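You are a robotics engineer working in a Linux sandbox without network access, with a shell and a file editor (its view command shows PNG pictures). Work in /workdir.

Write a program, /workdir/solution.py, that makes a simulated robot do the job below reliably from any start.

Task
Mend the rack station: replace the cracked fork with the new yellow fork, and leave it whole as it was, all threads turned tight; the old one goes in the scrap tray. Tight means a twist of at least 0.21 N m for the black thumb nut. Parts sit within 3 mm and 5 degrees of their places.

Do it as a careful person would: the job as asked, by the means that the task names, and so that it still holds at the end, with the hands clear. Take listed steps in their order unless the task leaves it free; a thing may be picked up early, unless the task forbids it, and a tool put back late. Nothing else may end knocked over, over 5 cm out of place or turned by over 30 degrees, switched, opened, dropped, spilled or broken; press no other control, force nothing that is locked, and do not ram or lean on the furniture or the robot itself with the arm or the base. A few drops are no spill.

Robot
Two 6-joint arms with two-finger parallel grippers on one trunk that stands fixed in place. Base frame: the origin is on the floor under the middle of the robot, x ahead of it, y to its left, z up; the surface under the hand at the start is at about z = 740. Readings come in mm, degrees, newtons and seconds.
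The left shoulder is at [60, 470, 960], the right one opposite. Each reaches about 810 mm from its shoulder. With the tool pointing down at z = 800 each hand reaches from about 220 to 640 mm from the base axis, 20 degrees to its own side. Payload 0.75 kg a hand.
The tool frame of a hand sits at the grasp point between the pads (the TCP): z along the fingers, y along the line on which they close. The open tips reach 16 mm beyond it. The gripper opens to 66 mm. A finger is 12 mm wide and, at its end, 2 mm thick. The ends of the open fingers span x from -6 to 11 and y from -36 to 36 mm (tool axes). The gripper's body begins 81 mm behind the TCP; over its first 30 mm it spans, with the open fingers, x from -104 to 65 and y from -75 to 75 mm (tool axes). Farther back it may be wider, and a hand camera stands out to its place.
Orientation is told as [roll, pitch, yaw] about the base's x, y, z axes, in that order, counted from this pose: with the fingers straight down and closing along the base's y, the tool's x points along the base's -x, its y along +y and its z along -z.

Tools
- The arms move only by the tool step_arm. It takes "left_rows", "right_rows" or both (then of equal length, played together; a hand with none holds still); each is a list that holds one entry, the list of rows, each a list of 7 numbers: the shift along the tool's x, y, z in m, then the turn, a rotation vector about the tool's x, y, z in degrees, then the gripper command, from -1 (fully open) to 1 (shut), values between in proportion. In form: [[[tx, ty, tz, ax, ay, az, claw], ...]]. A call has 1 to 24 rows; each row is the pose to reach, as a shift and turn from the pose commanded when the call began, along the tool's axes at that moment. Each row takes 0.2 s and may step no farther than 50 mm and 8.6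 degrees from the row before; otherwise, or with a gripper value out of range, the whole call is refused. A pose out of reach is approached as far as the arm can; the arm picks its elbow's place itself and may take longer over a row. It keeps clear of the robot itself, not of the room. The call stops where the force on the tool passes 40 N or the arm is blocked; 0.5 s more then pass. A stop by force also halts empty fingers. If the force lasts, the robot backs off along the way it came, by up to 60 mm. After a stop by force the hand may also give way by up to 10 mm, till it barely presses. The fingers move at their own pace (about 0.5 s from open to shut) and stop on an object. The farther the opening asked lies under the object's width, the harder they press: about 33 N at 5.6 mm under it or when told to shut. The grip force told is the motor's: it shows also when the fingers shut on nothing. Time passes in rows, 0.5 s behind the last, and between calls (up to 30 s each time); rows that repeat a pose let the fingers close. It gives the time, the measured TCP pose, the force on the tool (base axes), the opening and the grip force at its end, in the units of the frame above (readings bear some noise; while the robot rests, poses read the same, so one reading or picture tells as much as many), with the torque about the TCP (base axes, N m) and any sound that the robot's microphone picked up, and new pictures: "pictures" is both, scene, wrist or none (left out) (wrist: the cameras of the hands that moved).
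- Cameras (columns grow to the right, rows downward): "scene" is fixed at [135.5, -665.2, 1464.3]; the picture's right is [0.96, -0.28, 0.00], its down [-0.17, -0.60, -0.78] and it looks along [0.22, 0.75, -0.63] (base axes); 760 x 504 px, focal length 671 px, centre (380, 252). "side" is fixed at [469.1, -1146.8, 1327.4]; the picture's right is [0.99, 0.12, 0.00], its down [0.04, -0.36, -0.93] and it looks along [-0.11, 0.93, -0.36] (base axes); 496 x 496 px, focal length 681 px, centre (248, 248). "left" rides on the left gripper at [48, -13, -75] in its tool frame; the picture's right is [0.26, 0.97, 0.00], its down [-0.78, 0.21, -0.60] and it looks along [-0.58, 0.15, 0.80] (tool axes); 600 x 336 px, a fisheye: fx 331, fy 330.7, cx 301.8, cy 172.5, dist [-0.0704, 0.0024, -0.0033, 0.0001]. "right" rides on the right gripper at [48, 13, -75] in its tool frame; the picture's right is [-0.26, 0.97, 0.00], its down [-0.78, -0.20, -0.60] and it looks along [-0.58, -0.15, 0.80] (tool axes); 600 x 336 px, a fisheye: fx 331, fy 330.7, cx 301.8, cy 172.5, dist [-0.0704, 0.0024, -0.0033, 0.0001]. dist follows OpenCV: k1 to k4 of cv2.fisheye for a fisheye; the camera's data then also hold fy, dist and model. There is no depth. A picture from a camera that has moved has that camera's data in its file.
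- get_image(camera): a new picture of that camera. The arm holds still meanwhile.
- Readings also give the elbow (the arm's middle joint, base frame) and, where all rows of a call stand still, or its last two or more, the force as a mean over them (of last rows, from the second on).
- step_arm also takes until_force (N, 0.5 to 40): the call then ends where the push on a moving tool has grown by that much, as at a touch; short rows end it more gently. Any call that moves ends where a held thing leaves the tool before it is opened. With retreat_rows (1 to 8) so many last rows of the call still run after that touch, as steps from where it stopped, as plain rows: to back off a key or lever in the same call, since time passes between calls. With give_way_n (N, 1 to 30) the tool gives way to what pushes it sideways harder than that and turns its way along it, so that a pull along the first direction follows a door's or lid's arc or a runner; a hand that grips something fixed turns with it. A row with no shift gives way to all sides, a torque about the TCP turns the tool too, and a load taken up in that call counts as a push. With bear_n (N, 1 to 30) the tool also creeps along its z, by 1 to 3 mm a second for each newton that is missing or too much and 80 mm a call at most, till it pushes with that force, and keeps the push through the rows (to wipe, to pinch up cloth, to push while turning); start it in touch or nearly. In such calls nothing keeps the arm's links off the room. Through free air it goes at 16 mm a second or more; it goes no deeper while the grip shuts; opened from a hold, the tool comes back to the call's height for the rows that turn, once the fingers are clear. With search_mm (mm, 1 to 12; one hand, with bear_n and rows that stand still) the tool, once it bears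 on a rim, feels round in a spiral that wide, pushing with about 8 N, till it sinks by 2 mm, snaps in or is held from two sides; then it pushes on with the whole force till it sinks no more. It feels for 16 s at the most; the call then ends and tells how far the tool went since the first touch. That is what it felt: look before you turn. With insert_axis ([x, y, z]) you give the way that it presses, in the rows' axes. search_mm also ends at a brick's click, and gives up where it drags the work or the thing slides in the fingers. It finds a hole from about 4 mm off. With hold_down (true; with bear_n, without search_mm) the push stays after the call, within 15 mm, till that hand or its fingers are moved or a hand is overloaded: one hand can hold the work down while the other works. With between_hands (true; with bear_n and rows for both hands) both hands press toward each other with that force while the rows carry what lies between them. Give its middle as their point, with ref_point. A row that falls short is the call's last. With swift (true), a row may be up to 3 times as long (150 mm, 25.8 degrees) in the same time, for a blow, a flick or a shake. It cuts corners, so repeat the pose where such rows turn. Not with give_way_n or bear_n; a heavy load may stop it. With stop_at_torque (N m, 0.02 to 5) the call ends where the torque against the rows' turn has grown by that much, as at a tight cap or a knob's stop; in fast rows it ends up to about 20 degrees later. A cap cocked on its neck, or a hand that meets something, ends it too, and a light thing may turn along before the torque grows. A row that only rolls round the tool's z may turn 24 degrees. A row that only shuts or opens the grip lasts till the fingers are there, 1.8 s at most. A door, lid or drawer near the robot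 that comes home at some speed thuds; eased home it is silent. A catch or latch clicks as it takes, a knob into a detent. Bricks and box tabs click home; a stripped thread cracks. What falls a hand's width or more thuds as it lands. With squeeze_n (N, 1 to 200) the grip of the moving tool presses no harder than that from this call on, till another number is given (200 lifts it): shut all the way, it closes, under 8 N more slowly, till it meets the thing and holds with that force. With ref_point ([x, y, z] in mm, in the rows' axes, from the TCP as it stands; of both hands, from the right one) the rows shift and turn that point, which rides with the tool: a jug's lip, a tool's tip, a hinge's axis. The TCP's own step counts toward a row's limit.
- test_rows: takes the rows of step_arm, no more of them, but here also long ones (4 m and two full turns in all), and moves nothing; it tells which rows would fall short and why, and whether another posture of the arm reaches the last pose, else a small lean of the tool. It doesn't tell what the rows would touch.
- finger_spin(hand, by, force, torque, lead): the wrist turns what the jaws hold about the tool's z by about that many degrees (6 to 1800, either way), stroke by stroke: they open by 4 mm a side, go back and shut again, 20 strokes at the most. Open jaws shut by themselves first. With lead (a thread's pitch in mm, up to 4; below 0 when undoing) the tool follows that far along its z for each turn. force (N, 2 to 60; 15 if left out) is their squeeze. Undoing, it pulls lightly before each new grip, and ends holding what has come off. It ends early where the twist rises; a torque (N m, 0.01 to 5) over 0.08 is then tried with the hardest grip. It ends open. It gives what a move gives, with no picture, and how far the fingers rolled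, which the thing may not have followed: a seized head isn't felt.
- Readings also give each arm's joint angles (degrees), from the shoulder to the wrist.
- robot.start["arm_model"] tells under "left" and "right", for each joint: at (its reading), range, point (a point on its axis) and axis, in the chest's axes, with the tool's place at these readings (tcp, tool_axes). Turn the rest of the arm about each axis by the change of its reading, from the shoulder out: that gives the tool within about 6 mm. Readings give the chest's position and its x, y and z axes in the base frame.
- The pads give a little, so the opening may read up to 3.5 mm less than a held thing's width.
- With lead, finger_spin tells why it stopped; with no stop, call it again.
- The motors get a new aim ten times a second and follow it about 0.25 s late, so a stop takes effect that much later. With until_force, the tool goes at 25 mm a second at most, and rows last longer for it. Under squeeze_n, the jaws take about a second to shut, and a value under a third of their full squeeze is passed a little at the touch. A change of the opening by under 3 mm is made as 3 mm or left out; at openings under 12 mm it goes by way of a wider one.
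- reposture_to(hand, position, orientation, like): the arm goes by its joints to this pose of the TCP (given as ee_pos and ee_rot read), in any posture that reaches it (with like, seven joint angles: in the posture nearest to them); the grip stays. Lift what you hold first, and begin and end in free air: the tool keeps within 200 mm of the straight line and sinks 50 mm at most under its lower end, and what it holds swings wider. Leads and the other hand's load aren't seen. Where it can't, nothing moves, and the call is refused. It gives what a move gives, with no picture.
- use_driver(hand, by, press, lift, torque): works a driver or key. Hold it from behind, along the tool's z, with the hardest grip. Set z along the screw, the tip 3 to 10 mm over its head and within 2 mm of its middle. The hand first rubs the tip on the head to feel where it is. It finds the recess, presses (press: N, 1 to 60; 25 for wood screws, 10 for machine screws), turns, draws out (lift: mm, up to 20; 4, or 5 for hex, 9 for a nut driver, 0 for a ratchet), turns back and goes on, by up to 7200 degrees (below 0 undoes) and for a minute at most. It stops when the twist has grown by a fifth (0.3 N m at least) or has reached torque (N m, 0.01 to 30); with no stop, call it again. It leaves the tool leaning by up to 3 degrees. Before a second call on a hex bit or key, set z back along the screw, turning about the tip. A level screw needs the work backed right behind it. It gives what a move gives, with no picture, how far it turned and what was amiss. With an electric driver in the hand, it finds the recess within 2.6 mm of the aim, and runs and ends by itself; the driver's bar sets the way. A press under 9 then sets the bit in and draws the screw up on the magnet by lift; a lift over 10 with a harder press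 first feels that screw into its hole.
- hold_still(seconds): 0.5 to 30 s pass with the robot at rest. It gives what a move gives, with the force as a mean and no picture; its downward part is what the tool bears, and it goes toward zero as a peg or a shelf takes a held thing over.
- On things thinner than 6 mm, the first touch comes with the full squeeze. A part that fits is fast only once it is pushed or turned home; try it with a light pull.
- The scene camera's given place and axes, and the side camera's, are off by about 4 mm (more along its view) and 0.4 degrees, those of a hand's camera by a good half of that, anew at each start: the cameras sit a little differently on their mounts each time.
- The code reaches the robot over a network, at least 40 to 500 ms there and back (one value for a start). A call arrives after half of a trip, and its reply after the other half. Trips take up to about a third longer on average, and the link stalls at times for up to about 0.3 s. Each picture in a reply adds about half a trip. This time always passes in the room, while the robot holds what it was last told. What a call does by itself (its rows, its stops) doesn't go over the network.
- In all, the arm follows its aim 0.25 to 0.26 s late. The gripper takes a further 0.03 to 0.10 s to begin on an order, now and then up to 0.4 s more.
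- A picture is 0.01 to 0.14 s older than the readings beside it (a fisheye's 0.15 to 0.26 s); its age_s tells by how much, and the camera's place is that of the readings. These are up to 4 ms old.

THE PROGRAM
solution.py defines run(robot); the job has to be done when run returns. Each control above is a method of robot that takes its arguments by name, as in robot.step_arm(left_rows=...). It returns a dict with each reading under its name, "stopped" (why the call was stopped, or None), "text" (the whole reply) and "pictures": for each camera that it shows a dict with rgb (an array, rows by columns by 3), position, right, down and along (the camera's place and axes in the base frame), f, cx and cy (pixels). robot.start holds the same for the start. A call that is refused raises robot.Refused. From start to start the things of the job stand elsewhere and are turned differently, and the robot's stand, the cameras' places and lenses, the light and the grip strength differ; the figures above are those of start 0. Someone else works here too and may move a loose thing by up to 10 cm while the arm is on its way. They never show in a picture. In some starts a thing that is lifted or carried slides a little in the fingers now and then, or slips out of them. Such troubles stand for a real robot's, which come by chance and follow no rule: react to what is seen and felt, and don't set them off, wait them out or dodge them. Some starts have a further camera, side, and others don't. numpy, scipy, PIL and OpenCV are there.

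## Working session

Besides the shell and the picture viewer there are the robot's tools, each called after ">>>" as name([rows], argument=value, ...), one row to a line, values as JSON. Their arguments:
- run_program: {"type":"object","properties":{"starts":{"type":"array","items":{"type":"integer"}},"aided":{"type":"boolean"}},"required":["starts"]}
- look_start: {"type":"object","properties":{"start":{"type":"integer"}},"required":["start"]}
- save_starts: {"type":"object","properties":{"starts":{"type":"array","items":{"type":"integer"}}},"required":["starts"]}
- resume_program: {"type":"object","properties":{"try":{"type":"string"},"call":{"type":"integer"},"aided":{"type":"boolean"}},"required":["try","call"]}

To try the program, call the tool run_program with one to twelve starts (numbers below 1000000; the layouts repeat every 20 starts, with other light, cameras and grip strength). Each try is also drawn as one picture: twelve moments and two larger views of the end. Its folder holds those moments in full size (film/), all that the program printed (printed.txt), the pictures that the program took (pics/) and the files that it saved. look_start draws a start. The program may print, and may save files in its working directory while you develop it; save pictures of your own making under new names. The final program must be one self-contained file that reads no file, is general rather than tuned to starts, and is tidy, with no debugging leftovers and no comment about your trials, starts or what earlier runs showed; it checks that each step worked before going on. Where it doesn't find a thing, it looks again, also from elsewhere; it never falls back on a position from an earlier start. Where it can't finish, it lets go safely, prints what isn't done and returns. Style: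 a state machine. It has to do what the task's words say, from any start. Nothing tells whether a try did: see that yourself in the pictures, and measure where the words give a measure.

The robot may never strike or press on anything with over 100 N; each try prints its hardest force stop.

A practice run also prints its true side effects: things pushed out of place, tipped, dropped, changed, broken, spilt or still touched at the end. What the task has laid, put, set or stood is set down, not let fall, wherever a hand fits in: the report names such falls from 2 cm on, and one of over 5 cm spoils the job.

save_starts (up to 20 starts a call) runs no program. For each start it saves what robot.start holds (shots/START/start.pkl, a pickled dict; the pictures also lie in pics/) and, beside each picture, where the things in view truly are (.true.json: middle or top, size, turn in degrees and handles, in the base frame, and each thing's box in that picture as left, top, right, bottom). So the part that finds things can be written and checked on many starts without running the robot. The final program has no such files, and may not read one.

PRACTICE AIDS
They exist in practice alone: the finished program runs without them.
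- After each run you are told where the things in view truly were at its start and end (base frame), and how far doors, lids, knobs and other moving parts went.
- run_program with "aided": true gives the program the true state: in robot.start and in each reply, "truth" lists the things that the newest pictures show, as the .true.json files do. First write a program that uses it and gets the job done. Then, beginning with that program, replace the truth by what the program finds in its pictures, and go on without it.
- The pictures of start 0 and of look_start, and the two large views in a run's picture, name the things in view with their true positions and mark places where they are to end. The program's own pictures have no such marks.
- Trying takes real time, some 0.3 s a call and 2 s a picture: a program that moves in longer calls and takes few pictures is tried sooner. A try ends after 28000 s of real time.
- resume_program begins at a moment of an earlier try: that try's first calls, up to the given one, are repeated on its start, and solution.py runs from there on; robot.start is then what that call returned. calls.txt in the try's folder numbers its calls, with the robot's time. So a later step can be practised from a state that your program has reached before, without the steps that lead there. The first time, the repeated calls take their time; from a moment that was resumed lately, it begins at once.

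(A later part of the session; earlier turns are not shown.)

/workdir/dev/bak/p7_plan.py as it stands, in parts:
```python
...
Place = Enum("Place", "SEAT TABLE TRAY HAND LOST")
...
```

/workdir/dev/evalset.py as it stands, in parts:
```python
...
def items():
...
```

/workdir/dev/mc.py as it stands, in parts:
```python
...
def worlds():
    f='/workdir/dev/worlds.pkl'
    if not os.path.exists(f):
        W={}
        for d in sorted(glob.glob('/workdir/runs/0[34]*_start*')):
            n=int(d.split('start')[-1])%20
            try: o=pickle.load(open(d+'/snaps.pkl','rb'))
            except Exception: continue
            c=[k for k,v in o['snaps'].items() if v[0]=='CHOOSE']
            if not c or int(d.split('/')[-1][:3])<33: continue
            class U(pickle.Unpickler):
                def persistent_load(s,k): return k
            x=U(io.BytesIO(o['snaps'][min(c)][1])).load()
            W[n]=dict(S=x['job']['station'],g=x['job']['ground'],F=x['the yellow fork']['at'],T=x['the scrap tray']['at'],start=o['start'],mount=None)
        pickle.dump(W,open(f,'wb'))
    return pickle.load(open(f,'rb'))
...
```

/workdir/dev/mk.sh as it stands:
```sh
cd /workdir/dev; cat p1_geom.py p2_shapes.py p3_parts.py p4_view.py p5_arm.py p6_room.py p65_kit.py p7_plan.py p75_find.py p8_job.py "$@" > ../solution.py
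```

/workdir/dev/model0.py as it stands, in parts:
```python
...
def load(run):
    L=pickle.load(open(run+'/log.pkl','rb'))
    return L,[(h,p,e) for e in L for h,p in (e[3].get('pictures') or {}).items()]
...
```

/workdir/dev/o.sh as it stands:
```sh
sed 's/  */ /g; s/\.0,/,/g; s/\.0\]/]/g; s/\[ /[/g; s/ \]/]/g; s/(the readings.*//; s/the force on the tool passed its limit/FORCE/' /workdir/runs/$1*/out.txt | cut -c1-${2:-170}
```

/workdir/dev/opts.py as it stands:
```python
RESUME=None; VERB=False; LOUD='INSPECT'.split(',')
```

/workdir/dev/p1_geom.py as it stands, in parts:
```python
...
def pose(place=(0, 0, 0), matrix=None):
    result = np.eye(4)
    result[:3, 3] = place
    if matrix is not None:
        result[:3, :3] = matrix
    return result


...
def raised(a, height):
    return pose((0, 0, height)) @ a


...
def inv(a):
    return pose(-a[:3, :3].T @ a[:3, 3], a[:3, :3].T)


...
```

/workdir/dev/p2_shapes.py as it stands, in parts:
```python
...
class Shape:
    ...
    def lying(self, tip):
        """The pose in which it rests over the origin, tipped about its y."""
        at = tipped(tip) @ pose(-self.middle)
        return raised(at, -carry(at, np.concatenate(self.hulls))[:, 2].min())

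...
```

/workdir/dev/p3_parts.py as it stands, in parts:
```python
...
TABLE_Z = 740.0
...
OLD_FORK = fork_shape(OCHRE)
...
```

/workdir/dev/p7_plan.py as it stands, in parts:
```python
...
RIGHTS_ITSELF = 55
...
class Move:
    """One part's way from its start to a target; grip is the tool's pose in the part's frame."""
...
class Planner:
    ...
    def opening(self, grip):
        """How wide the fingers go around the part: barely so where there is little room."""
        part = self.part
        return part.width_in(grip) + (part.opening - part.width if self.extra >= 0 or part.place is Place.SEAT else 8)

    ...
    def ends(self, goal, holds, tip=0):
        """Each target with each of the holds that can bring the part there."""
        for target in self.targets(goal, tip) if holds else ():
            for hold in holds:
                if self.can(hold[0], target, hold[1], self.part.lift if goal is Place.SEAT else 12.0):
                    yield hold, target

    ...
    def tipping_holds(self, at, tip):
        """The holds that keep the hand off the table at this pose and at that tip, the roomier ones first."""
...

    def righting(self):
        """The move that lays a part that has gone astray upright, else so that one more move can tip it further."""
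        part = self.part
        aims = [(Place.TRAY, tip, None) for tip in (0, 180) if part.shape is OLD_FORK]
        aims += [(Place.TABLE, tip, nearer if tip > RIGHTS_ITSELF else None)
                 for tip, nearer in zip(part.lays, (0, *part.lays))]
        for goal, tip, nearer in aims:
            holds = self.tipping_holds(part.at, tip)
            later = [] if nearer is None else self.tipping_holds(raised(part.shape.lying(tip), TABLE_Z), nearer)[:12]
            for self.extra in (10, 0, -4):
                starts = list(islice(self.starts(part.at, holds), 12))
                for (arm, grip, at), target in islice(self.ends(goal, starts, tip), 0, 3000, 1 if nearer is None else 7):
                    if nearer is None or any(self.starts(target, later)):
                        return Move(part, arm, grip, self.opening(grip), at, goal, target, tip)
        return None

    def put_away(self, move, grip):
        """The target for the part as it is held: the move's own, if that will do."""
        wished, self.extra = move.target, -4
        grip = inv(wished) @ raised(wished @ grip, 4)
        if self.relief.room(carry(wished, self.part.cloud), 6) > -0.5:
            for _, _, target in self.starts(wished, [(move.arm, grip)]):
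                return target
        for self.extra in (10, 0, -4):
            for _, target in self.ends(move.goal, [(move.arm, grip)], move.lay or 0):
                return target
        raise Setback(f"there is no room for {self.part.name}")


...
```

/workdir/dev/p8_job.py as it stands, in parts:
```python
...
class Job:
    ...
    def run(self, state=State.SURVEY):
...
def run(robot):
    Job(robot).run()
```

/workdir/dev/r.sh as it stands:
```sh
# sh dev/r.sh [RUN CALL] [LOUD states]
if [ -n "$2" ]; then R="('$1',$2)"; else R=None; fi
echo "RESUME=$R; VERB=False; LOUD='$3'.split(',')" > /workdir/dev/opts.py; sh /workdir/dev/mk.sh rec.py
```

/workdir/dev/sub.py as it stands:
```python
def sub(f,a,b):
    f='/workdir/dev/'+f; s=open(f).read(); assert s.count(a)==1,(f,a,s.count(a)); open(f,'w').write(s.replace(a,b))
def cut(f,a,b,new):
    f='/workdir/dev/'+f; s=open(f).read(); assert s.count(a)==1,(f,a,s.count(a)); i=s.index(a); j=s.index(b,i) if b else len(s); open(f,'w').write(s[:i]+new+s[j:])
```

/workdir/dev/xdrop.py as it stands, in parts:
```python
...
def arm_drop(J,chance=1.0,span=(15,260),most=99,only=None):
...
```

```bash
cd /workdir && ls -la runs/040_start13 runs/035_start12 runs/039_start45 | grep -v "^total"; df -h . | tail -1; du -sh runs
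```

```text
runs/035_start12:
drwxr-xr-x  4 agent agent     4096 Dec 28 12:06 .
drwxr-xr-x 80 agent agent     4096 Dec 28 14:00 ..
-rw-r--r--  1 agent agent    11118 Jan  1  1970 calls.txt
drwxr-xr-x  2 agent agent     4096 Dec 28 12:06 film
-rw-r--r--  1 agent agent  1623066 Jan  1  1970 film.png
-rw-r--r--  1 agent agent    23488 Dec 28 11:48 ground.png
-rw-r--r--  1 agent agent 86887753 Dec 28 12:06 log.pkl
-rw-r--r--  1 agent agent     1907 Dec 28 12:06 out.txt
drwxr-xr-x  2 agent agent    12288 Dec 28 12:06 pics
-rw-r--r--  1 agent agent        0 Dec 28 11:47 printed.txt
-rw-r--r--  1 agent agent 56473173 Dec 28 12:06 snaps.pkl
-rw-r--r--  1 agent agent    87833 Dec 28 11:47 solution.py

runs/039_start45:
drwxr-xr-x  4 agent agent     4096 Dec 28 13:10 .
drwxr-xr-x 80 agent agent     4096 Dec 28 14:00 ..
-rw-r--r--  1 agent agent     4952 Jan  1  1970 calls.txt
drwxr-xr-x  2 agent agent     4096 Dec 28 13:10 film
-rw-r--r--  1 agent agent  1498360 Jan  1  1970 film.png
-rw-r--r--  1 agent agent    23321 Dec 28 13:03 ground.png
-rw-r--r--  1 agent agent 40663797 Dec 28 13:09 log.pkl
-rw-r--r--  1 agent agent     1314 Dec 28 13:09 out.txt
drwxr-xr-x  2 agent agent     4096 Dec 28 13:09 pics
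-rw-r--r--  1 agent agent        0 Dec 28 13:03 printed.txt
-rw-r--r--  1 agent agent  1290524 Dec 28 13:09 samples.pkl
-rw-r--r--  1 agent agent 27240626 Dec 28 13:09 snaps.pkl
-rw-r--r--  1 agent agent    89871 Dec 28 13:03 solution.py

runs/040_start13:
drwxr-xr-x  4 agent agent     4096 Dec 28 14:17 .
drwxr-xr-x 80 agent agent     4096 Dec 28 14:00 ..
-rw-r--r--  1 agent agent    12441 Jan  1  1970 calls.txt
drwxr-xr-x  2 agent agent     4096 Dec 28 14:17 film
-rw-r--r--  1 agent agent  1537055 Jan  1  1970 film.png
-rw-r--r--  1 agent agent    26168 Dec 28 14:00 ground.png
-rw-r--r--  1 agent agent 84614057 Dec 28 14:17 log.pkl
-rw-r--r--  1 agent agent     2172 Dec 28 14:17 out.txt
drwxr-xr-x  2 agent agent    12288 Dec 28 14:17 pics
-rw-r--r--  1 agent agent        0 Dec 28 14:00 printed.txt
-rw-r--r--  1 agent agent 55191805 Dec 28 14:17 snaps.pkl
-rw-r--r--  1 agent agent   110894 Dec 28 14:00 solution.py
/dev/vda        252G  9.3G   72G  12% /
7.4G	runs
```

```bash
cd /workdir && python - <<'EOF'
import pickle
W=pickle.load(open('dev/worlds.pkl','rb')); print(sorted(W))
try:
    o=pickle.load(open('runs/040_start13/snaps.pkl','rb')); print([ (k,v[0]) for k,v in o['snaps'].items()][:4])
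except Exception as e: print(repr(e))
EOF
sed -n 3,18p dev/mc.py | head -5; grep -c "L1[2-9]" /tmp/mc1.txt
```

```text
[0, 1, 2, 3, 4, 5, 6, 7, 8, 9, 10, 11]
[(0, 'SURVEY'), (9, 'APPROACH'), (18, 'GRASP'), (28, 'SET_DOWN')]
from multiprocessing import Pool
def worlds():
    f='/workdir/dev/worlds.pkl'
    if not os.path.exists(f):
        W={}
0
```

```bash
cd /workdir && sed -i "s/v\[0\]=='CHOOSE'/v[0]=='APPROACH'/" dev/mc.py && rm dev/worlds.pkl && export OMP_NUM_THREADS=1 OPENBLAS_NUM_THREADS=1; python -c "
import sys; sys.argv=['x']; __name__='m'; exec(open('dev/mc.py').read()); print(sorted(W))"; timeout 570 python dev/mc.py move 0 300 > /tmp/mc1.txt 2>&1; grep -c . /tmp/mc1.txt; grep -v "^ok" /tmp/mc1.txt | head -30
```

```text
[0, 1, 2, 3, 4, 5, 6, 7, 8, 9, 10, 11, 12, 13, 14, 15, 16, 17, 18, 19]
156
DEAD no hand can move the yellow fork | 119 L19 yellow fork tip0 at [-81 -21] yaw 90 |  9s
```

```bash
cd /workdir && export OMP_NUM_THREADS=1 OPENBLAS_NUM_THREADS=1; grep "/" /tmp/mc1.txt | head -8; timeout 575 python dev/mc.py drop 0 120 > /tmp/mc2.txt 2>&1; grep -c . /tmp/mc2.txt; grep -v "^ok.*tip0" /tmp/mc2.txt | cut -c1-150 | head -70
```

```text
ok | 9 L9 yellow fork tip0 at [  2 123] yaw -1 | yeL(-89,15)/0 yeR clL leL riR 1s
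ok | 34 L14 clamp bar tip0 at [93  2] yaw -0 | crR(-18,-195) yeL(-180,104) yeR clR(0,119)/0 clL(-30,119) 4s
ok | 39 L19 clamp bar tip0 at [-76  -1] yaw -0 | crR(-18,-203) yeL(-179,-45)/0 yeL clL leL 4s
ok | 61 L1 left nut tip0 at [-62 111] yaw 0 | clL(-44,225) crR(-18,-201) yeR(-134,0)/0 yeR clL 4s
ok | 70 L10 left nut tip0 at [-62 106] yaw 0 | clR(-150,-104) crR(-19,-200) yeL(-134,45)/0 yeR clR 5s
ok | 85 L5 tool holder tip0 at [-131   17] yaw -0 | riR(-89,-90) leR(-149,-135) clL(-45,224) crR(-18,-197) yeL(-165,119)/0 10s
ok | 99 L19 tool holder tip0 at [-138   -3] yaw -0 | riR(-148,-210) leL(-60,104) clL(0,149) crR(-18,-203) yeL(-165,74)/0 6s
120
ok | 0 L0 yellow fork tip180 at [-109   69] yaw -23 | yeL(-150,14)/180 yeL(-150,14)/90 yeR(-150,14)/0 yeR clL 2s
ok | 1 L1 yellow fork tip180 at [-83 133] yaw 152 | yeL(-134,0)/90 yeR(-134,0)/0 yeR clL leL 1s
ok | 4 L4 yellow fork tip180 at [-59 195] yaw 81 | yeL(-105,29)/90 yeR(-90,14)/0 yeR clR leL 2s
ok | 6 L6 yellow fork tip180 at [-38 174] yaw -8 | yeL(-134,-90)/90 yeR(-149,-75)/0 yeL clL leL 1s
ok | 7 L7 yellow fork tip180 at [-62 179] yaw 58 | yeL(-120,89)/90 yeR(-151,148)/0 yeR clL leR 1s
ok | 9 L9 yellow fork tip180 at [-43 136] yaw 157 | yeL(-89,15)/90 yeR(-104,0)/0 yeR clL leL 1s
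ok | 11 L11 yellow fork tip180 at [ 14 160] yaw -176 | yeL(-89,60)/90 yeR(-149,165)/0 yeR clL leR 1s
ok | 12 L12 yellow fork tip180 at [-78 199] yaw -23 | yeL(-90,-89)/90 yeR(-134,0)/0 yeL clR leL 1s
ok | 13 L13 yellow fork tip180 at [-52 207] yaw 164 | yeL(-89,0)/90 yeR(-104,15)/0 yeR clL leL 2s
ok | 14 L14 yellow fork tip180 at [-94 191] yaw -163 | yeR(-180,89)/90 yeL(-180,104)/0 yeR clR leR 1s
ok | 15 L15 yellow fork tip180 at [ -9 137] yaw -21 | yeL(-134,-90)/180 yeL(-134,-90)/90 yeR(-149,-75)/0 yeL clL 1s
ok | 16 L16 yellow fork tip180 at [-87 181] yaw 59 | yeL(-119,-45)/90 yeR(-134,-60)/0 yeL clL leL 1s
ok | 22 L2 clamp bar tip90 at [-62 108] yaw 16 | clL(-53,122)/50 crR(-16,-199) yeL clL leL 2s
ok | 24 L4 clamp bar tip90 at [-107  121] yaw 14 | clL(-135,164)/50 crR(-23,-197) yeL clL leL 2s
ok | 25 L5 clamp bar tip90 at [ 38 136] yaw 13 | clL(29,135)/50 crR(-18,-197) yeR clL(-15,179) clL 3s
ok | 26 L6 clamp bar tip90 at [-135   61] yaw 13 | clL(-150,89)/50 crL(-134,-90) crR(-10,-206) yeL clL 2s
ok | 29 L9 clamp bar tip90 at [-126  140] yaw -9 | clL(-74,210)/50 crR(-19,-200) yeL clL leL 1s
ok | 30 L10 clamp bar tip90 at [ 21 197] yaw 15 | clL(30,179)/50 crR(-19,-200) yeL(-134,60) yeR clL 2s
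DEAD no hand can move the clamp bar | 32 L12 clamp bar tip90 at [-125 -261] yaw -8 | clR(-166,-269)/50 crL(-105,-59) crR(-20,-201) yeL 297s
ok | 35 L15 clamp bar tip90 at [-114   48] yaw 31 | clL(-165,89)/50 crL(-134,-90) crR(-16,-205) yeL clL 2s
ok | 37 L17 clamp bar tip90 at [-109  266] yaw 59 | clL(-75,149)/50 clL leL riR toL 1s
ok | 41 L1 right nut tip180 at [-100 -118] yaw -136 | riR(-60,-104)/95 riL(0,119)/0 riL toL 1s
ok | 42 L2 right nut tip180 at [-147 -177] yaw -64 | riL(-23,136)/95 riL(-9,120)/15 riL toL 2s
ok | 43 L3 right nut tip180 at [-57 -81] yaw 81 | riR(-149,-135)/95 riR(-104,-90)/0 riR toR 2s
ok | 44 L4 right nut tip180 at [-48 -58] yaw -138 | riR(-59,-105)/95 riL(14,150)/15 leL(-45,119) clR(-135,149) crR(-23,-197) 4s
ok | 45 L5 right nut tip180 at [-71 -97] yaw -79 | riR(-149,-75)/95 riR(-59,-90)/0 riR toR 1s
ok | 47 L7 right nut tip180 at [   5 -120] yaw 65 | riR(-73,-195)/95 riR(0,-119)/0 riR toR 2s
ok | 48 L8 right nut tip180 at [-61 -80] yaw 76 | riR(29,210)/95 riL(-149,0)/0 leR(-89,-75) clL(0,254) crR(-8,-200) 5s
ok | 49 L9 right nut tip180 at [-66 -57] yaw 5 | riR(-75,-104)/95 riL(-150,-149)/0 leL(30,209) clL(-134,195) crR(-19,-200) 3s
ok | 50 L10 right nut tip180 at [-94 -90] yaw -127 | riR(-150,-104)/95 riR(-75,-89)/15 riR toR 1s
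ok | 51 L11 right nut tip180 at [ -94 -101] yaw 177 | riL(0,209)/95 riL(-135,-119)/0 riR toR 1s
ok | 53 L13 right nut tip180 at [-99 -70] yaw -133 | riR(-134,165)/95 riL(-150,-149)/0 leL(15,149) clL(-119,150) crR(-18,-202) 3s
ok | 55 L15 right nut tip180 at [-85  80] yaw 177 | riL(-90,89)/95 riL(-75,74)/0 riL toL 2s
ok | 56 L16 right nut tip180 at [ -72 -112] yaw 94 | riL(-45,119)/95 riL(0,119)/15 riL toR 2s
ok | 57 L17 right nut tip180 at [-105  -86] yaw 121 | riL(-75,149)/95 riL(0,119)/0 riL toL 2s
ok | 58 L18 right nut tip180 at [-69 -56] yaw 51 | riR(-149,-75)/95 riR(-59,-90)/0 leR(-149,-120) clL(0,149) crR(-12,-195) 4s
ok | 59 L19 right nut tip180 at [ -52 -105] yaw 58 | riL(-60,104)/95 riL(-60,104)/0 riL toL 1s
ok | 61 L1 tool holder tip90 at [-32  91] yaw -124 | toL(30,269)/0 riR(-150,-164) leL(15,149) clL(-59,225) crR(-18,-201) 4s
ok | 62 L2 tool holder tip90 at [-177  242] yaw 85 | toL(-166,278)/0 toL 0s
ok | 63 L3 tool holder tip90 at [-102  -73] yaw -4 | toR(-181,269)/0 toL 0s
ok | 64 L4 tool holder tip90 at [-128 -226] yaw 7 | toR(-135,239)/0 toL 1s
ok | 65 L5 tool holder tip90 at [-172 -199] yaw -146 | toR(-179,-285)/0 riR(-89,-90) leR(-149,-105) clL(14,150) crR(-18,-197) 3s
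ok | 67 L7 tool holder tip90 at [ -23 -201] yaw 155 | toR(17,-284)/0 riR(1,-149) leR(-58,-180) clL(28,180) crR(-104,-42) 2s
DEAD no hand can move the tool holder | 68 L8 tool holder tip90 at [-106 -132] yaw -111 | riR(-135,29) leR(-134,-30) clL(0,254) crR(-8,-200) yeL(-90,1
ok | 69 L9 tool holder tip90 at [-106 -124] yaw -116 | toR(-149,255)/0 toL 0s
ok | 72 L12 tool holder tip90 at [-31 150] yaw -173 | toL(-163,270)/0 toL 0s
ok | 73 L13 tool holder tip90 at [-142 -248] yaw -93 | toR(-180,-284)/0 riR(-135,-104) leL(15,149) clL(-119,150) crR(-18,-202) 5s
ok | 77 L17 tool holder tip90 at [ -6 159] yaw 130 | toL(-151,269)/0 toL 0s
ok | 79 L19 tool holder tip90 at [-29 101] yaw -136 | toL(-181,269)/0 toL 0s
skip
skip
skip
skip
skip
skip
skip
skip
skip
skip
skip
ok | 92 L12 cracked fork tip180 at [-99 -35] yaw -3 | crR(-20,-201)/180 yeL clR leL riL 1s
skip
skip
skip
skip
skip
skip
ok | 101 L1 left nut tip180 at [ 15 104] yaw 11 | leL(-44,135)/95 leL(0,119)/0 leL riR toL 4s
ok | 102 L2 left nut tip180 at [ 32 118] yaw -166 | leL(-23,136)/95 leL(5,119)/0 clL(-53,137) crR(-16,-199) yeL 4s
ok | 104 L4 left nut tip180 at [ 36 112] yaw -63 | leL(-15,164)/95 leL(29,135)/0 leL riR toR 2s
```

```bash
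cd /workdir
grep -c "^ok" /tmp/mc2.txt; grep "^DEAD" /tmp/mc2.txt | cut -c1-200; awk '{print $NF}' /tmp/mc2.txt | sort -n | tail -4; tail -15 /tmp/mc2.txt | grep -v "tip0" | cut -c1-140; sh dev/r.sh "" ""; python -c "import ast;ast.parse(open('/workdir/solution.py').read())"; grep -n "jaws\|\.opening" dev/p*.py | cut -c1-170
```

```text
101
DEAD no hand can move the clamp bar | 32 L12 clamp bar tip90 at [-125 -261] yaw -8 | clR(-166,-269)/50 crL(-105,-59) crR(-20,-201) yeL 297s
DEAD no hand can move the tool holder | 68 L8 tool holder tip90 at [-106 -132] yaw -111 | riR(-135,29) leR(-134,-30) clL(0,254) crR(-8,-200) yeL(-90,119) 82s
6s
32s
82s
297s
ok | 105 L5 left nut tip180 at [-67 -47] yaw 103 | leR(-30,164)/180 leL(-15,179)/95 leL(29,120)/15 leL riR 5s
ok | 106 L6 left nut tip180 at [ 34 115] yaw 50 | leL(-45,119)/95 leL(0,119)/0 leL riL toL 1s
ok | 107 L7 left nut tip180 at [ -62 -175] yaw -66 | leR(-31,164)/95 leL(28,135)/0 leL riR toR 3s
ok | 108 L8 left nut tip180 at [-133  -33] yaw -137 | leR(29,225)/95 leL(29,225)/15 leL riR toR 2s
ok | 110 L10 left nut tip180 at [-102  -58] yaw 160 | leL(-29,195)/95 leL(15,134)/0 leL riR toR 2s
ok | 111 L11 left nut tip180 at [-126  -63] yaw -173 | leR(-74,225)/95 leL(-74,225)/0 clL(-149,225) crR(-7,-197) yeL 3s
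ok | 112 L12 left nut tip180 at [ 16 131] yaw 179 | leL(-44,120)/95 leL(0,119)/0 clR(-136,-284) crL(-105,-59) crR(-20,-201) 5s
ok | 113 L13 left nut tip180 at [ 11 132] yaw -105 | leL(30,194)/95 leL(30,134)/15 clL(-119,150) crR(-18,-202) yeL 3s
ok | 114 L14 left nut tip180 at [-122  -20] yaw -128 | leR(-30,194)/95 leL(0,134)/15 leL(-45,119) leR riR 32s
ok | 116 L16 left nut tip180 at [-49 132] yaw -22 | leL(-60,119)/95 leL(0,119)/0 clL(29,180) crR(-10,-198) yeL 3s
ok | 118 L18 left nut tip180 at [-144 -120] yaw -44 | leR(-30,164)/95 leL(14,120)/0 leL riR toR 1s
ok | 119 L19 left nut tip180 at [-49 102] yaw -118 | leL(-45,134)/95 leL(0,119)/0 leL riR toL 2s
dev/p7_plan.py:55:        return part.width_in(grip) + (part.opening - part.width if self.extra >= 0 or part.place is Place.SEAT else 8)
dev/p7_plan.py:60:        return (arm.chain.stretch(tool) < WRIST_REACH + 25 and self.relief.admits(tool, self.opening(grip), self.extra)
dev/p7_plan.py:143:                    return Move(part, arm, grip, self.opening(grip), at, Place.TABLE if relay else goal, target)
dev/p7_plan.py:169:                        return Move(part, arm, grip, self.opening(grip), at, goal, target, tip)
dev/p8_job.py:271:        arm.fingers_to(self.move.opening)
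dev/p8_job.py:357:        arm.fingers_to(self.move.opening)
dev/p8_job.py:404:            arm.fingers_to(nut.opening)
dev/p8_job.py:600:            arm.fingers_to(move.opening)
dev/p8_job.py:623:            arm.fingers_to(self.move.opening)
```

```bash
cd /workdir && python - <<'EOF'
exec(open('/workdir/dev/sub.py').read())
cut('p7_plan.py','    def righting(self):','    def put_away','''    def righting(self):
        """The move that lays a part that has gone astray where the next can take it: upright, else a step nearer that."""
        part = self.part
        aims = [(Place.TRAY, tip, 0) for tip in (0, 180) if part.shape is OLD_FORK]
        aims += [(Place.TABLE, tip, nearer) for tip, nearer in zip(part.lays, (0, *part.lays))]
        for goal, tip, nearer in aims:
            holds, lie = self.tipping_holds(part.at, tip), part.shape.lying(tip)
            if tip > RIGHTS_ITSELF:
                settling, later = pose(), self.tipping_holds(raised(lie, TABLE_Z), nearer)[:12]
            else:
                settling, later = inv(lie) @ part.shape.lying(0), self.holds()
            for self.extra in (10, 0, -4):
                starts = list(islice(self.starts(part.at, holds), 12))
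                for (arm, grip, at), target in islice(self.ends(goal, starts, tip), 0, 2500, 5):
                    if goal is Place.TRAY or any(self.starts(target @ settling, later)):
                        return Move(part, arm, grip, self.opening(grip), at, goal, target, tip)
        return None

''')
EOF
export OMP_NUM_THREADS=1 OPENBLAS_NUM_THREADS=1; timeout 300 python dev/mc.py drop 32 22 25 41 44 61 4 92 -1 | cut -c1-150
sh dev/r.sh "" ""; cat dev/xdrop.py >> dev/opts.py; cat >> dev/opts.py <<'EOF'
SEED=3
def EXP(J): arm_drop(J,chance=.4,span=(15,230),most=3); J.run()
EOF
```

```text
ok | 32 L12 clamp bar tip90 at [-125 -261] yaw -8 | clR(-151,-239)/50 crL(-105,-59) crR(-20,-201) yeL clR(-135,-29) 4s
ok | 22 L2 clamp bar tip90 at [-62 108] yaw 16 | clL(-53,122)/50 crR(-16,-199) yeL clL leL 2s
ok | 25 L5 clamp bar tip90 at [ 38 136] yaw 13 | clL(29,135)/50 crR(-18,-197) yeR clL(-15,179) clL 2s
ok | 41 L1 right nut tip180 at [-100 -118] yaw -136 | riR(-60,-104)/95 riL(0,119)/0 riL toL 1s
ok | 44 L4 right nut tip180 at [-48 -58] yaw -138 | riR(-59,-105)/95 riR(-149,-150)/15 leL(29,150) clR(-135,149) crR(-23,-197) 3s
ok | 61 L1 tool holder tip90 at [-32  91] yaw -124 | toL(30,269)/0 riR(-150,-164) leL(15,149) clL(-59,225) crR(-18,-201) 3s
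ok | 4 L4 yellow fork tip180 at [-59 195] yaw 81 | yeL(-90,44)/90 yeR(-89,0)/0 yeR clR leL 2s
ok | 92 L12 cracked fork tip180 at [-99 -35] yaw -3 | crR(-20,-201)/180 yeL clR leL riL 1s
```

>>> run_program(starts=[34,40,42,43,44,46], aided=true)

```text
start 34: the program ran to its end; ended at 958 s after 394 calls; force stops 0; side effects: fork cracked was dropped, not set down; picture: runs/041_start34/film.png
truly, at the start (base frame, mm): yellow fork middle [430.0, 118.0, 747.0], turned 133.0 degrees; clamp bar middle [505.0, -110.0, 830.0], turned -90.0 degrees; empty tool holder middle [445.0, -110.0, 831.0], turned -90.0 degrees; black thumb nut middle [505.0, -62.0, 845.0], turned -90.0 degrees; black thumb nut middle [505.0, -158.0, 845.0], turned -90.0 degrees; cracked fork middle [475.0, -110.0, 817.0], turned -90.0 degrees; fork scrap top [490.0, -310.0, 744.0], turned -90.0 degrees; scrap tray middle [490.0, -310.0, 752.0], turned -90.0 degrees; flange disc middle [405.0, -480.0, 744.0], turned -90.0 degrees; long sanding strip middle [510.0, -480.0, 763.0], turned 0.0 degrees; rack station leaflet middle [687.0, -110.0, 873.0], turned -90.0 degrees; long sanding strip middle [510.0, -518.0, 763.0], turned 0.0 degrees
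truly, at the end (base frame, mm): yellow fork middle [430.0, 118.0, 747.0], turned 133.0 degrees; clamp bar middle [327.0, -183.0, 746.0], turned -91.0 degrees; empty tool holder middle [326.0, -393.0, 802.0], turned -91.0 degrees; black thumb nut middle [386.0, -169.0, 749.0], turned 31.0 degrees; black thumb nut middle [449.0, -197.0, 749.0], turned -108.0 degrees; cracked fork middle [474.0, -209.0, 759.0], turned 92.0 degrees; fork scrap top [491.0, -314.0, 744.0], turned -91.0 degrees; flange disc middle [405.0, -480.0, 744.0], turned -90.0 degrees; scrap tray middle [491.0, -314.0, 752.0], turned -91.0 degrees; flange disc middle [405.0, -570.0, 744.0], turned -90.0 degrees; long sanding strip middle [510.0, -480.0, 763.0], turned 0.0 degrees; long sanding strip middle [510.0, -518.0, 763.0], turned 0.0 degrees; long sanding strip middle [510.0, -556.0, 763.0], turned 0.0 degrees
set_down: the right nut has left the hand
grasp: the clamp bar has left the hand
set_down: the cracked fork has left the hand
choose: no hand can move the cracked fork
choose: no hand can move the cracked fork
choose: no hand can move the cracked fork
not done: the cracked fork is not in the scrap tray
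not done: the yellow fork is not on its seat
not done: the clamp bar is not on its seat
not done: the left nut is not on its seat
not done: the right nut is not on its seat
not done: the tool holder is not on its seat
not done: the right nut is not tight
not done: the left nut is not tight

start 40: the program ran to its end; ended at 1976 s after 697 calls; force stops 0; side effects: none; picture: runs/041_start40/film.png
truly, at the start (base frame, mm): yellow fork middle [335.0, 98.0, 747.0], turned 46.0 degrees; clamp bar middle [455.0, -10.0, 830.0], turned -90.0 degrees; empty tool holder middle [395.0, -10.0, 831.0], turned -90.0 degrees; black thumb nut middle [455.0, 38.0, 845.0], turned -90.0 degrees; black thumb nut middle [455.0, -58.0, 845.0], turned -90.0 degrees; cracked fork middle [425.0, -10.0, 817.0], turned -90.0 degrees; fork scrap top [440.0, -210.0, 744.0], turned -90.0 degrees; rack station leaflet middle [637.0, -10.0, 873.0], turned -90.0 degrees; scrap tray middle [440.0, -210.0, 752.0], turned -90.0 degrees; flange disc middle [355.0, -380.0, 744.0], turned -90.0 degrees
truly, at the end (base frame, mm): yellow fork middle [335.0, 98.0, 747.0], turned 46.0 degrees; clamp bar middle [455.0, -10.0, 830.0], turned -90.0 degrees; empty tool holder middle [484.0, 258.0, 802.0], turned -90.0 degrees; black thumb nut middle [455.0, 38.0, 845.0], turned -90.0 degrees; black thumb nut middle [296.0, -218.0, 755.0], turned -178.0 degrees; cracked fork middle [425.0, -10.0, 817.0], turned -90.0 degrees; fork scrap top [440.0, -215.0, 744.0], turned -87.0 degrees; flange disc middle [355.0, -380.0, 744.0], turned -90.0 degrees; flange disc middle [355.0, -470.0, 744.0], turned -90.0 degrees; long sanding strip middle [460.0, -380.0, 763.0], turned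 0.0 degrees; long sanding strip middle [460.0, -418.0, 763.0], turned 0.0 degrees; slotted hub middle [345.0, -560.0, 758.0], turned -90.0 degrees; scrap tray middle [440.0, -215.0, 752.0], turned -87.0 degrees; long sanding strip middle [460.0, -456.0, 763.0], turned 0.0 degrees; long sanding strip middle [460.0, -494.0, 763.0], turned 0.0 degrees; long strip rack middle [460.0, -475.0, 747.0], turned -90.0 degrees
set_down: the right nut has left the hand
approach: the right nut is not where it was
approach: the right nut is not where it was
approach: the right nut is not where it was
approach: the right nut is not where it was
approach: the right nut is not where it was
approach: the right nut is not where it was
approach: the right nut is not where it was
approach: the right nut is not where it was
approach: the right nut is not where it was
approach: the right nut is not where it was
approach: the right nut is not where it was
approach: the right nut is not where it was
approach: the right nut is not where it was
approach: the right nut is not where it was
approach: the right nut is not where it was
approach: the right nut is not where it was
approach: the right nut is not where it was
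approach: the right nut is not where it was
approach: the right nut is not where it was
approach: the right nut is not where it was
approach: the right nut is not where it was
approach: the right nut is not where it was
approach: the right nut is not where it was
approach: the right nut is not where it was
not done: the cracked fork is not in the scrap tray
not done: the yellow fork is not on its seat
not done: the right nut is not on its seat
not done: the tool holder is not on its seat
not done: the right nut is not tight

start 42: the program ran to its end; ended at 1048 s after 409 calls; force stops 0; side effects: fork holder is still touched; picture: runs/041_start42/film.png
truly, at the start (base frame, mm): yellow fork middle [291.0, -58.0, 747.0], turned -166.0 degrees; clamp bar middle [455.0, 40.0, 830.0], turned -90.0 degrees; empty tool holder middle [395.0, 40.0, 831.0], turned -90.0 degrees; black thumb nut middle [455.0, 88.0, 845.0], turned -90.0 degrees; black thumb nut middle [455.0, -8.0, 845.0], turned -90.0 degrees; cracked fork middle [425.0, 40.0, 817.0], turned -90.0 degrees; fork scrap top [440.0, -160.0, 744.0], turned -90.0 degrees; rack station leaflet middle [638.0, 57.0, 873.0], turned -90.0 degrees; scrap tray middle [440.0, -160.0, 752.0], turned -90.0 degrees; flange disc middle [355.0, -330.0, 744.0], turned -90.0 degrees; long sanding strip middle [460.0, -330.0, 763.0], turned 0.0 degrees; long sanding strip middle [460.0, -368.0, 763.0], turned 0.0 degrees; flange disc middle [355.0, -420.0, 744.0], turned -90.0 degrees; long sanding strip middle [460.0, -406.0, 763.0], turned 0.0 degrees
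truly, at the end (base frame, mm): yellow fork middle [291.0, -58.0, 747.0], turned -166.0 degrees; clamp bar middle [314.0, 120.0, 746.0], turned -152.0 degrees; empty tool holder middle [204.0, 251.0, 728.0], turned -149.0 degrees; black thumb nut middle [479.0, 174.0, 749.0], turned -107.0 degrees; black thumb nut middle [311.0, -162.0, 749.0], turned 87.0 degrees; cracked fork middle [321.0, 43.0, 747.0], turned -21.0 degrees; fork scrap top [440.0, -160.0, 744.0], turned -90.0 degrees; flange disc middle [355.0, -330.0, 744.0], turned -90.0 degrees; flange disc middle [355.0, -420.0, 744.0], turned -90.0 degrees; slotted hub middle [345.0, -510.0, 758.0], turned -90.0 degrees; long sanding strip middle [460.0, -330.0, 763.0], turned 0.0 degrees; long sanding strip middle [460.0, -368.0, 763.0], turned 0.0 degrees; long sanding strip middle [460.0, -406.0, 763.0], turned 0.0 degrees; long sanding strip middle [460.0, -444.0, 763.0], turned 0.0 degrees; long strip rack middle [460.0, -425.0, 747.0], turned -90.0 degrees; scrap tray middle [440.0, -160.0, 752.0], turned -90.0 degrees
set_down: the tool holder has left the hand
set_down: the clamp bar has left the hand
search: the cracked fork is nowhere to be seen
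search: the cracked fork is nowhere to be seen
search: the cracked fork is nowhere to be seen
not done: the cracked fork is not in the scrap tray
not done: the yellow fork is not on its seat
not done: the clamp bar is not on its seat
not done: the left nut is not on its seat
not done: the right nut is not on its seat
not done: the tool holder is not on its seat
not done: the right nut is not tight
not done: the left nut is not tight

start 43: the program ran to its end; ended at 2351 s after 1083 calls; force stops 0; side effects: none; picture: runs/041_start43/film.png
truly, at the start (base frame, mm): yellow fork middle [359.0, 84.0, 747.0], turned -91.0 degrees; clamp bar middle [455.0, -60.0, 830.0], turned -90.0 degrees; empty tool holder middle [395.0, -60.0, 831.0], turned -90.0 degrees; black thumb nut middle [455.0, -12.0, 845.0], turned -90.0 degrees; black thumb nut middle [455.0, -108.0, 845.0], turned -90.0 degrees; cracked fork middle [425.0, -60.0, 817.0], turned -90.0 degrees; fork scrap top [440.0, -260.0, 744.0], turned -90.0 degrees; scrap tray middle [440.0, -260.0, 752.0], turned -90.0 degrees; flange disc middle [355.0, -430.0, 744.0], turned -90.0 degrees; rack station leaflet middle [637.0, -60.0, 873.0], turned -90.0 degrees; long sanding strip middle [460.0, -430.0, 763.0], turned 0.0 degrees; long sanding strip middle [460.0, -468.0, 763.0], turned 0.0 degrees
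truly, at the end (base frame, mm): yellow fork middle [425.0, -60.0, 817.0], turned -90.0 degrees; clamp bar middle [456.0, -59.0, 830.0], turned -90.0 degrees; empty tool holder middle [395.0, -60.0, 831.0], turned -91.0 degrees; black thumb nut middle [455.0, -12.0, 845.0], turned -116.0 degrees; black thumb nut middle [455.0, -108.0, 845.0], turned -128.0 degrees; cracked fork middle [439.0, -259.0, 751.0], turned -90.0 degrees; fork scrap top [440.0, -260.0, 744.0], turned -90.0 degrees; flange disc middle [355.0, -430.0, 744.0], turned -90.0 degrees; scrap tray middle [440.0, -260.0, 752.0], turned -90.0 degrees; flange disc middle [355.0, -520.0, 744.0], turned -90.0 degrees; long sanding strip middle [460.0, -430.0, 763.0], turned 0.0 degrees; long sanding strip middle [460.0, -468.0, 763.0], turned 0.0 degrees; long sanding strip middle [460.0, -506.0, 763.0], turned 0.0 degrees; slotted hub middle [345.0, -610.0, 758.0], turned -90.0 degrees; long sanding strip middle [460.0, -544.0, 763.0], turned 0.0 degrees; long strip rack middle [460.0, -525.0, 747.0], turned -90.0 degrees
set_down: the right nut has left the hand
set_down: the right nut has left the hand
approach: the right nut is not where it was
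unscrew: the fingers don't get around the left nut
set_down: the left nut has left the hand
approach: the left nut is not where it was
set_down: the left nut does not come to stand

start 44: the program ran to its end; ended at 1081 s after 234 calls; force stops 0; side effects: none; picture: runs/041_start44/film.png
truly, at the start (base frame, mm): yellow fork middle [355.0, 196.0, 747.0], turned 100.0 degrees; clamp bar middle [405.0, -10.0, 830.0], turned -90.0 degrees; empty tool holder middle [345.0, -10.0, 831.0], turned -90.0 degrees; black thumb nut middle [405.0, 38.0, 845.0], turned -90.0 degrees; black thumb nut middle [405.0, -58.0, 845.0], turned -90.0 degrees; cracked fork middle [375.0, -10.0, 817.0], turned -90.0 degrees; fork scrap top [390.0, -210.0, 744.0], turned -90.0 degrees; scrap tray middle [390.0, -210.0, 752.0], turned -90.0 degrees; rack station leaflet middle [587.0, -10.0, 873.0], turned -90.0 degrees; flange disc middle [305.0, -380.0, 744.0], turned -90.0 degrees; long sanding strip middle [410.0, -380.0, 763.0], turned 0.0 degrees
truly, at the end (base frame, mm): yellow fork middle [355.0, 196.0, 747.0], turned 100.0 degrees; clamp bar middle [405.0, -10.0, 830.0], turned -90.0 degrees; empty tool holder middle [239.0, -149.0, 761.0], turned 12.0 degrees; black thumb nut middle [405.0, 38.0, 845.0], turned -90.0 degrees; black thumb nut middle [405.0, -58.0, 845.0], turned -90.0 degrees; cracked fork middle [375.0, -10.0, 817.0], turned -90.0 degrees; fork scrap top [390.0, -210.0, 744.0], turned -90.0 degrees; flange disc middle [305.0, -380.0, 744.0], turned -90.0 degrees; long sanding strip middle [410.0, -380.0, 763.0], turned 0.0 degrees; flange disc middle [305.0, -470.0, 744.0], turned -90.0 degrees; long sanding strip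 middle [410.0, -418.0, 763.0], turned 0.0 degrees; long sanding strip middle [410.0, -456.0, 763.0], turned 0.0 degrees; scrap tray middle [390.0, -210.0, 752.0], turned -90.0 degrees; long sanding strip middle [410.0, -494.0, 763.0], turned 0.0 degrees; slotted hub middle [295.0, -560.0, 758.0], turned -90.0 degrees; long strip rack middle [410.0, -475.0, 747.0], turned -90.0 degrees
set_down: the tool holder has left the hand
search: the tool holder is nowhere to be seen
search: the tool holder is nowhere to be seen
search: the tool holder is nowhere to be seen
not done: the cracked fork is not in the scrap tray
not done: the yellow fork is not on its seat
not done: the tool holder is not on its seat

start 46: the program ran to its end; ended at 2886 s after 1300 calls; force stops 0; side effects: none; picture: runs/041_start46/film.png
truly, at the start (base frame, mm): yellow fork middle [417.0, 292.0, 747.0], turned -12.0 degrees; clamp bar middle [455.0, 90.0, 830.0], turned -90.0 degrees; empty tool holder middle [395.0, 90.0, 831.0], turned -90.0 degrees; black thumb nut middle [455.0, 138.0, 845.0], turned -90.0 degrees; black thumb nut middle [455.0, 42.0, 845.0], turned -90.0 degrees; cracked fork middle [425.0, 90.0, 817.0], turned -90.0 degrees; fork scrap top [440.0, -110.0, 744.0], turned -90.0 degrees; scrap tray middle [440.0, -110.0, 752.0], turned -90.0 degrees; flange disc middle [355.0, -280.0, 744.0], turned -90.0 degrees; long sanding strip middle [460.0, -280.0, 763.0], turned 0.0 degrees; long sanding strip middle [460.0, -318.0, 763.0], turned 0.0 degrees; rack station leaflet middle [637.0, 90.0, 873.0], turned -90.0 degrees; long sanding strip middle [460.0, -356.0, 763.0], turned 0.0 degrees; flange disc middle [355.0, -370.0, 744.0],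 turned -90.0 degrees; long strip rack middle [460.0, -375.0, 747.0], turned -90.0 degrees; long sanding strip middle [460.0, -394.0, 763.0], turned 0.0 degrees
truly, at the end (base frame, mm): yellow fork middle [297.0, -31.0, 747.0], turned 2.0 degrees; clamp bar middle [291.0, 193.0, 746.0], turned -105.0 degrees; empty tool holder middle [346.0, 113.0, 802.0], turned -75.0 degrees; black thumb nut middle [472.0, 193.0, 749.0], turned -29.0 degrees; black thumb nut middle [350.0, 207.0, 749.0], turned 151.0 degrees; cracked fork middle [442.0, -91.0, 751.0], turned -87.0 degrees; fork scrap top [442.0, -108.0, 744.0], turned -90.0 degrees; flange disc middle [355.0, -280.0, 744.0], turned -90.0 degrees; flange disc middle [355.0, -370.0, 744.0], turned -90.0 degrees; slotted hub middle [345.0, -460.0, 758.0], turned -90.0 degrees; long sanding strip middle [460.0, -318.0, 763.0], turned 0.0 degrees; long sanding strip middle [460.0, -356.0, 763.0], turned 0.0 degrees; long sanding strip middle [460.0, -394.0, 763.0], turned 0.0 degrees; long strip rack middle [460.0, -375.0, 747.0], turned -90.0 degrees; long sanding strip middle [460.0, -432.0, 763.0], turned 0.0 degrees; long sanding strip middle [460.0, -470.0, 763.0], turned 0.0 degrees
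grasp: the tool holder has left the hand
set_down: the left nut has left the hand
set_down: the cracked fork has left the hand
set_down: the cracked fork does not come to stand
set_down: the cracked fork does not come to stand
set_down: the cracked fork does not come to stand
set_down: the cracked fork does not come to stand
set_down: the cracked fork does not come to stand
set_down: the cracked fork does not come to stand
set_down: the cracked fork does not come to stand
set_down: the cracked fork does not come to stand
set_down: the cracked fork does not come to stand
set_down: the cracked fork does not come to stand
set_down: the cracked fork does not come to stand
set_down: the cracked fork does not come to stand
set_down: the cracked fork does not come to stand
set_down: the cracked fork does not come to stand
set_down: the cracked fork does not come to stand
set_down: the cracked fork does not come to stand
set_down: the cracked fork does not come to stand
set_down: the cracked fork does not come to stand
set_down: the cracked fork does not come to stand
set_down: the cracked fork does not come to stand
set_down: the cracked fork does not come to stand
set_down: the cracked fork does not come to stand
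set_down: the cracked fork does not come to stand
not done: the cracked fork is not in the scrap tray
not done: the yellow fork is not on its seat
not done: the clamp bar is not on its seat
not done: the left nut is not on its seat
not done: the right nut is not on its seat
not done: the tool holder is not on its seat
not done: the right nut is not tight
not done: the left nut is not tight
```

```bash
cd /workdir
sh dev/o.sh 041_start40 150 | sed -n 1,42p; echo; sh dev/o.sh 041_start44 150 | sed -n 1,30p
```

```text
9 == the tool holder left grip [3] ~20 525 SEAT -> TABLE [28.3 270.2] t=14
48 == the right nut right grip [] ~0 586 SEAT -> TABLE [-149. -165.9] t=92
103 DROP the right nut at [-25 -67 120]
105 SETBACK Setback('the right nut has left the hand')
105 RECOVER
107 SEARCH
114 hint 1 None 2s
114 hint 2 None 3s
117 hint 3 (array([-7, 37, 129]), 90) 4s
127 ident 3 0.17 [-13 33 122] tip 180 9s
128 hint 4 (array([-144, -135, 9]), 0) 4s
144 ident 3 0.83 [-143 -145 10] tip 180 10s
144 FOUND the right nut ASTRAY
144 truth []
144 cpu 38.91
144 == the right nut right grip lay 95 leans 48 37 ~48 548 ASTRAY -> TABLE [-151.4 -175.1] t=312
147 nut 0.00 0 None 
147 SETBACK Setback('the right nut is not where it was')
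147 RECOVER
149 SEARCH
154 hint 1 (array([-142, -145, 10]), 180) 4s
171 ident 3 0.83 [-142 -145 9] tip 180 9s
171 FOUND the right nut ASTRAY
171 truth []
171 == the right nut right grip lay 95 leans 36 49 ~36 573 ASTRAY -> TABLE [-163.7 -201.6] t=380
174 nut 0.86 84 [-0.6 0.5 0.] 
201 held 0.78 57 [-2.1 -0.4 3.2 0.1 4. -0.] true-belief [0 2 1] yaw 0 tilt 92/81
209 SEARCH
217 shows the clamp bar ['0.57/61', '0.00/0'] 
217 hint 1 (array([-159, -208, 14]), 90) 3s
225 ident 3 0.85 [-160 -208 14] tip 90 true-belief [1 1 1] yaw 0 tilt 90/90 11s
225 FOUND the right nut ASTRAY
225 truth ['black thumb nut [-159 -208 15] yaw -178 tilt 90']
225 == the right nut right grip lay 0 leans 54 36 ~36 500 ASTRAY -> TABLE [-163.7 -211.] t=498
228 nut 0.00 0 None 
228 SETBACK Setback('the right nut is not where it was')
228 RECOVER
230 SEARCH
235 shows the clamp bar ['0.52/51', '0.00/0'] 
235 shows the scrap tray ['0.62/56', '0.50/159'] 
235 hint 1 (array([-159, -208, 13]), 90) 3s
243 ident 3 0.84 [-159 -208 14] tip 90 true-belief [1 0 1] yaw 0 tilt 90/90 10s

9 == the tool holder right grip [0] ~0 551 SEAT -> TABLE [-149.9 -285.1] t=18
30 DROP the tool holder at [-126 -32 16]
32 SETBACK Setback('the tool holder has left the hand')
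32 RECOVER
34 SEARCH
47 hint 1 None 9s
47 hint 2 (array([-166, -139, 19]), 89) 10s
47 ident 0 0.00 [-166 -139 19] tip 89 true-belief [1 1 1] yaw -1 tilt 90/89 0s
53 hint 3 None 12s
54 see l 0.69 892 [-0.4 -2.4 1.5 -0.4 -0.4 0.1]
54 hint 4 None 13s
55 hint 5 None 13s
59 hint 6 None 9s
67 hint 7 None 13s
70 see l 0.96 23 [2.9 3.3 -3.4 0.3 0.1 0.1]
70 hint 8 None 7s
73 hint 9 None 14s
77 hint 10 None 10s
81 see l 0.76 986 [0.1 -2.5 0.5 -0.1 0.4 -0.]
81 hint 11 None 11s
85 hint 12 None 6s
87 hint 13 None 14s
91 hint 14 None 5s
96 hint 15 None 11s
99 hint 16 None 6s
102 hint 17 None 4s
102 SETBACK DeadEnd('the tool holder is nowhere to be seen')
102 truth ['empty tool holder [-166 -139 21] yaw 12 tilt 90', 'scrap tray [-15 -200 12] yaw -90 tilt 0']
102 RECOVER
102 SEARCH
```

```bash
cd /workdir && sh dev/o.sh 041_start42 190 | grep -v "hint [0-9]* None\|RECOVER" | sed -n 1,48p
```

```text
12 == the tool holder left grip [0] ~0 551 SEAT -> TABLE [-166.9 278.3] t=21
31 held 0.63 221 [-9.7 0.8 -0.4 -0.6 -9.4 -0.6] true-belief [0 -1 -1] yaw -0 tilt 11/10
31 DROP the tool holder at [-137 132 19]
33 SETBACK Setback('the tool holder has left the hand')
35 SEARCH
44 hint 1 (array([-147, 116, 62]), 1) 7s
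49 see r 0.83 680 [-17. 3.1 -2.3 -0. 1.2 0.]
52 see l 0.84 230 [-2. -0.4 0.1 -0.4 0.3 -0.2]
54 ident 3 0.69 [-146 115 62] tip 1 true-belief [0 0 -1] yaw -1 tilt 0/1 16s
54 FOUND the tool holder TABLE
54 truth []
54 cpu 25.89
54 == the right nut right grip [] ~7 585 SEAT -> TABLE [-144.9 -203.3] t=122
131 == the left nut left grip [] ~0 555 SEAT -> TABLE [21.4 134.1] t=287
200 == the clamp bar left grip [2] ~14 547 SEAT -> TABLE [-54.2 122.7] t=421
222 DROP the clamp bar at [-22 54 120]
224 SETBACK Setback('the clamp bar has left the hand')
226 SEARCH
233 shows the cracked fork ['0.08/147', '0.20/285'] MISSING
233 shows the tool holder ['0.00/0', '0.02/284'] MISSING
233 truth ['clamp bar [-141 80 6] yaw -152 tilt 0', 'empty tool holder [-251 211 -12] yaw -149 tilt 167', 'cracked fork [-134 3 7] yaw -21 tilt 0']
233 SEARCH
241 hint 1 (array([-134, 3, 7]), 0) 5s
241 ident 0 0.00 [-134 3 7] tip 0 true-belief [1 0 -1] yaw 0 tilt 0/0 0s
288 hint 15 (array([-164, -107, 20]), 0) 6s
288 ident 0 0.00 [-164 -107 20] tip 0 true-belief [30 111 -13] yaw -35 tilt 0/0 0s
293 SETBACK DeadEnd('the cracked fork is nowhere to be seen')
293 truth ['clamp bar [-141 80 6] yaw -152 tilt 0', 'empty tool holder [-251 211 -12] yaw -149 tilt 167', 'cracked fork [-134 3 7] yaw -21 tilt 0']
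293 SEARCH
301 hint 1 (array([-134, 3, 8]), 0) 5s
301 ident 0 0.00 [-134 3 8] tip 0 true-belief [1 -1 -2] yaw 0 tilt 0/0 0s
346 hint 15 (array([-164, -107, 20]), 0) 6s
346 ident 0 0.00 [-164 -107 20] tip 0 true-belief [30 111 -14] yaw -35 tilt 0/0 0s
350 SETBACK DeadEnd('the cracked fork is nowhere to be seen')
350 truth ['clamp bar [-141 80 6] yaw -152 tilt 0', 'empty tool holder [-251 211 -12] yaw -149 tilt 167', 'cracked fork [-134 3 7] yaw -21 tilt 0']
350 SEARCH
358 hint 1 (array([-134, 3, 8]), 0) 6s
358 ident 0 0.00 [-134 3 8] tip 0 true-belief [1 0 -1] yaw 0 tilt 0/0 0s
403 hint 15 (array([-164, -107, 20]), 0) 6s
403 ident 0 0.00 [-164 -107 20] tip 0 true-belief [30 110 -14] yaw -35 tilt 0/0 0s
408 SETBACK DeadEnd('the cracked fork is nowhere to be seen')
408 truth ['clamp bar [-141 80 6] yaw -152 tilt 0', 'empty tool holder [-251 211 -12] yaw -149 tilt 167', 'cracked fork [-134 3 7] yaw -21 tilt 0']
408 RETIRE
409 END t=1047 setbacks 29 ['the cracked fork', 'the yellow fork', 'the clamp bar', 'the left nut', 'the right nut', 'the tool holder']
```

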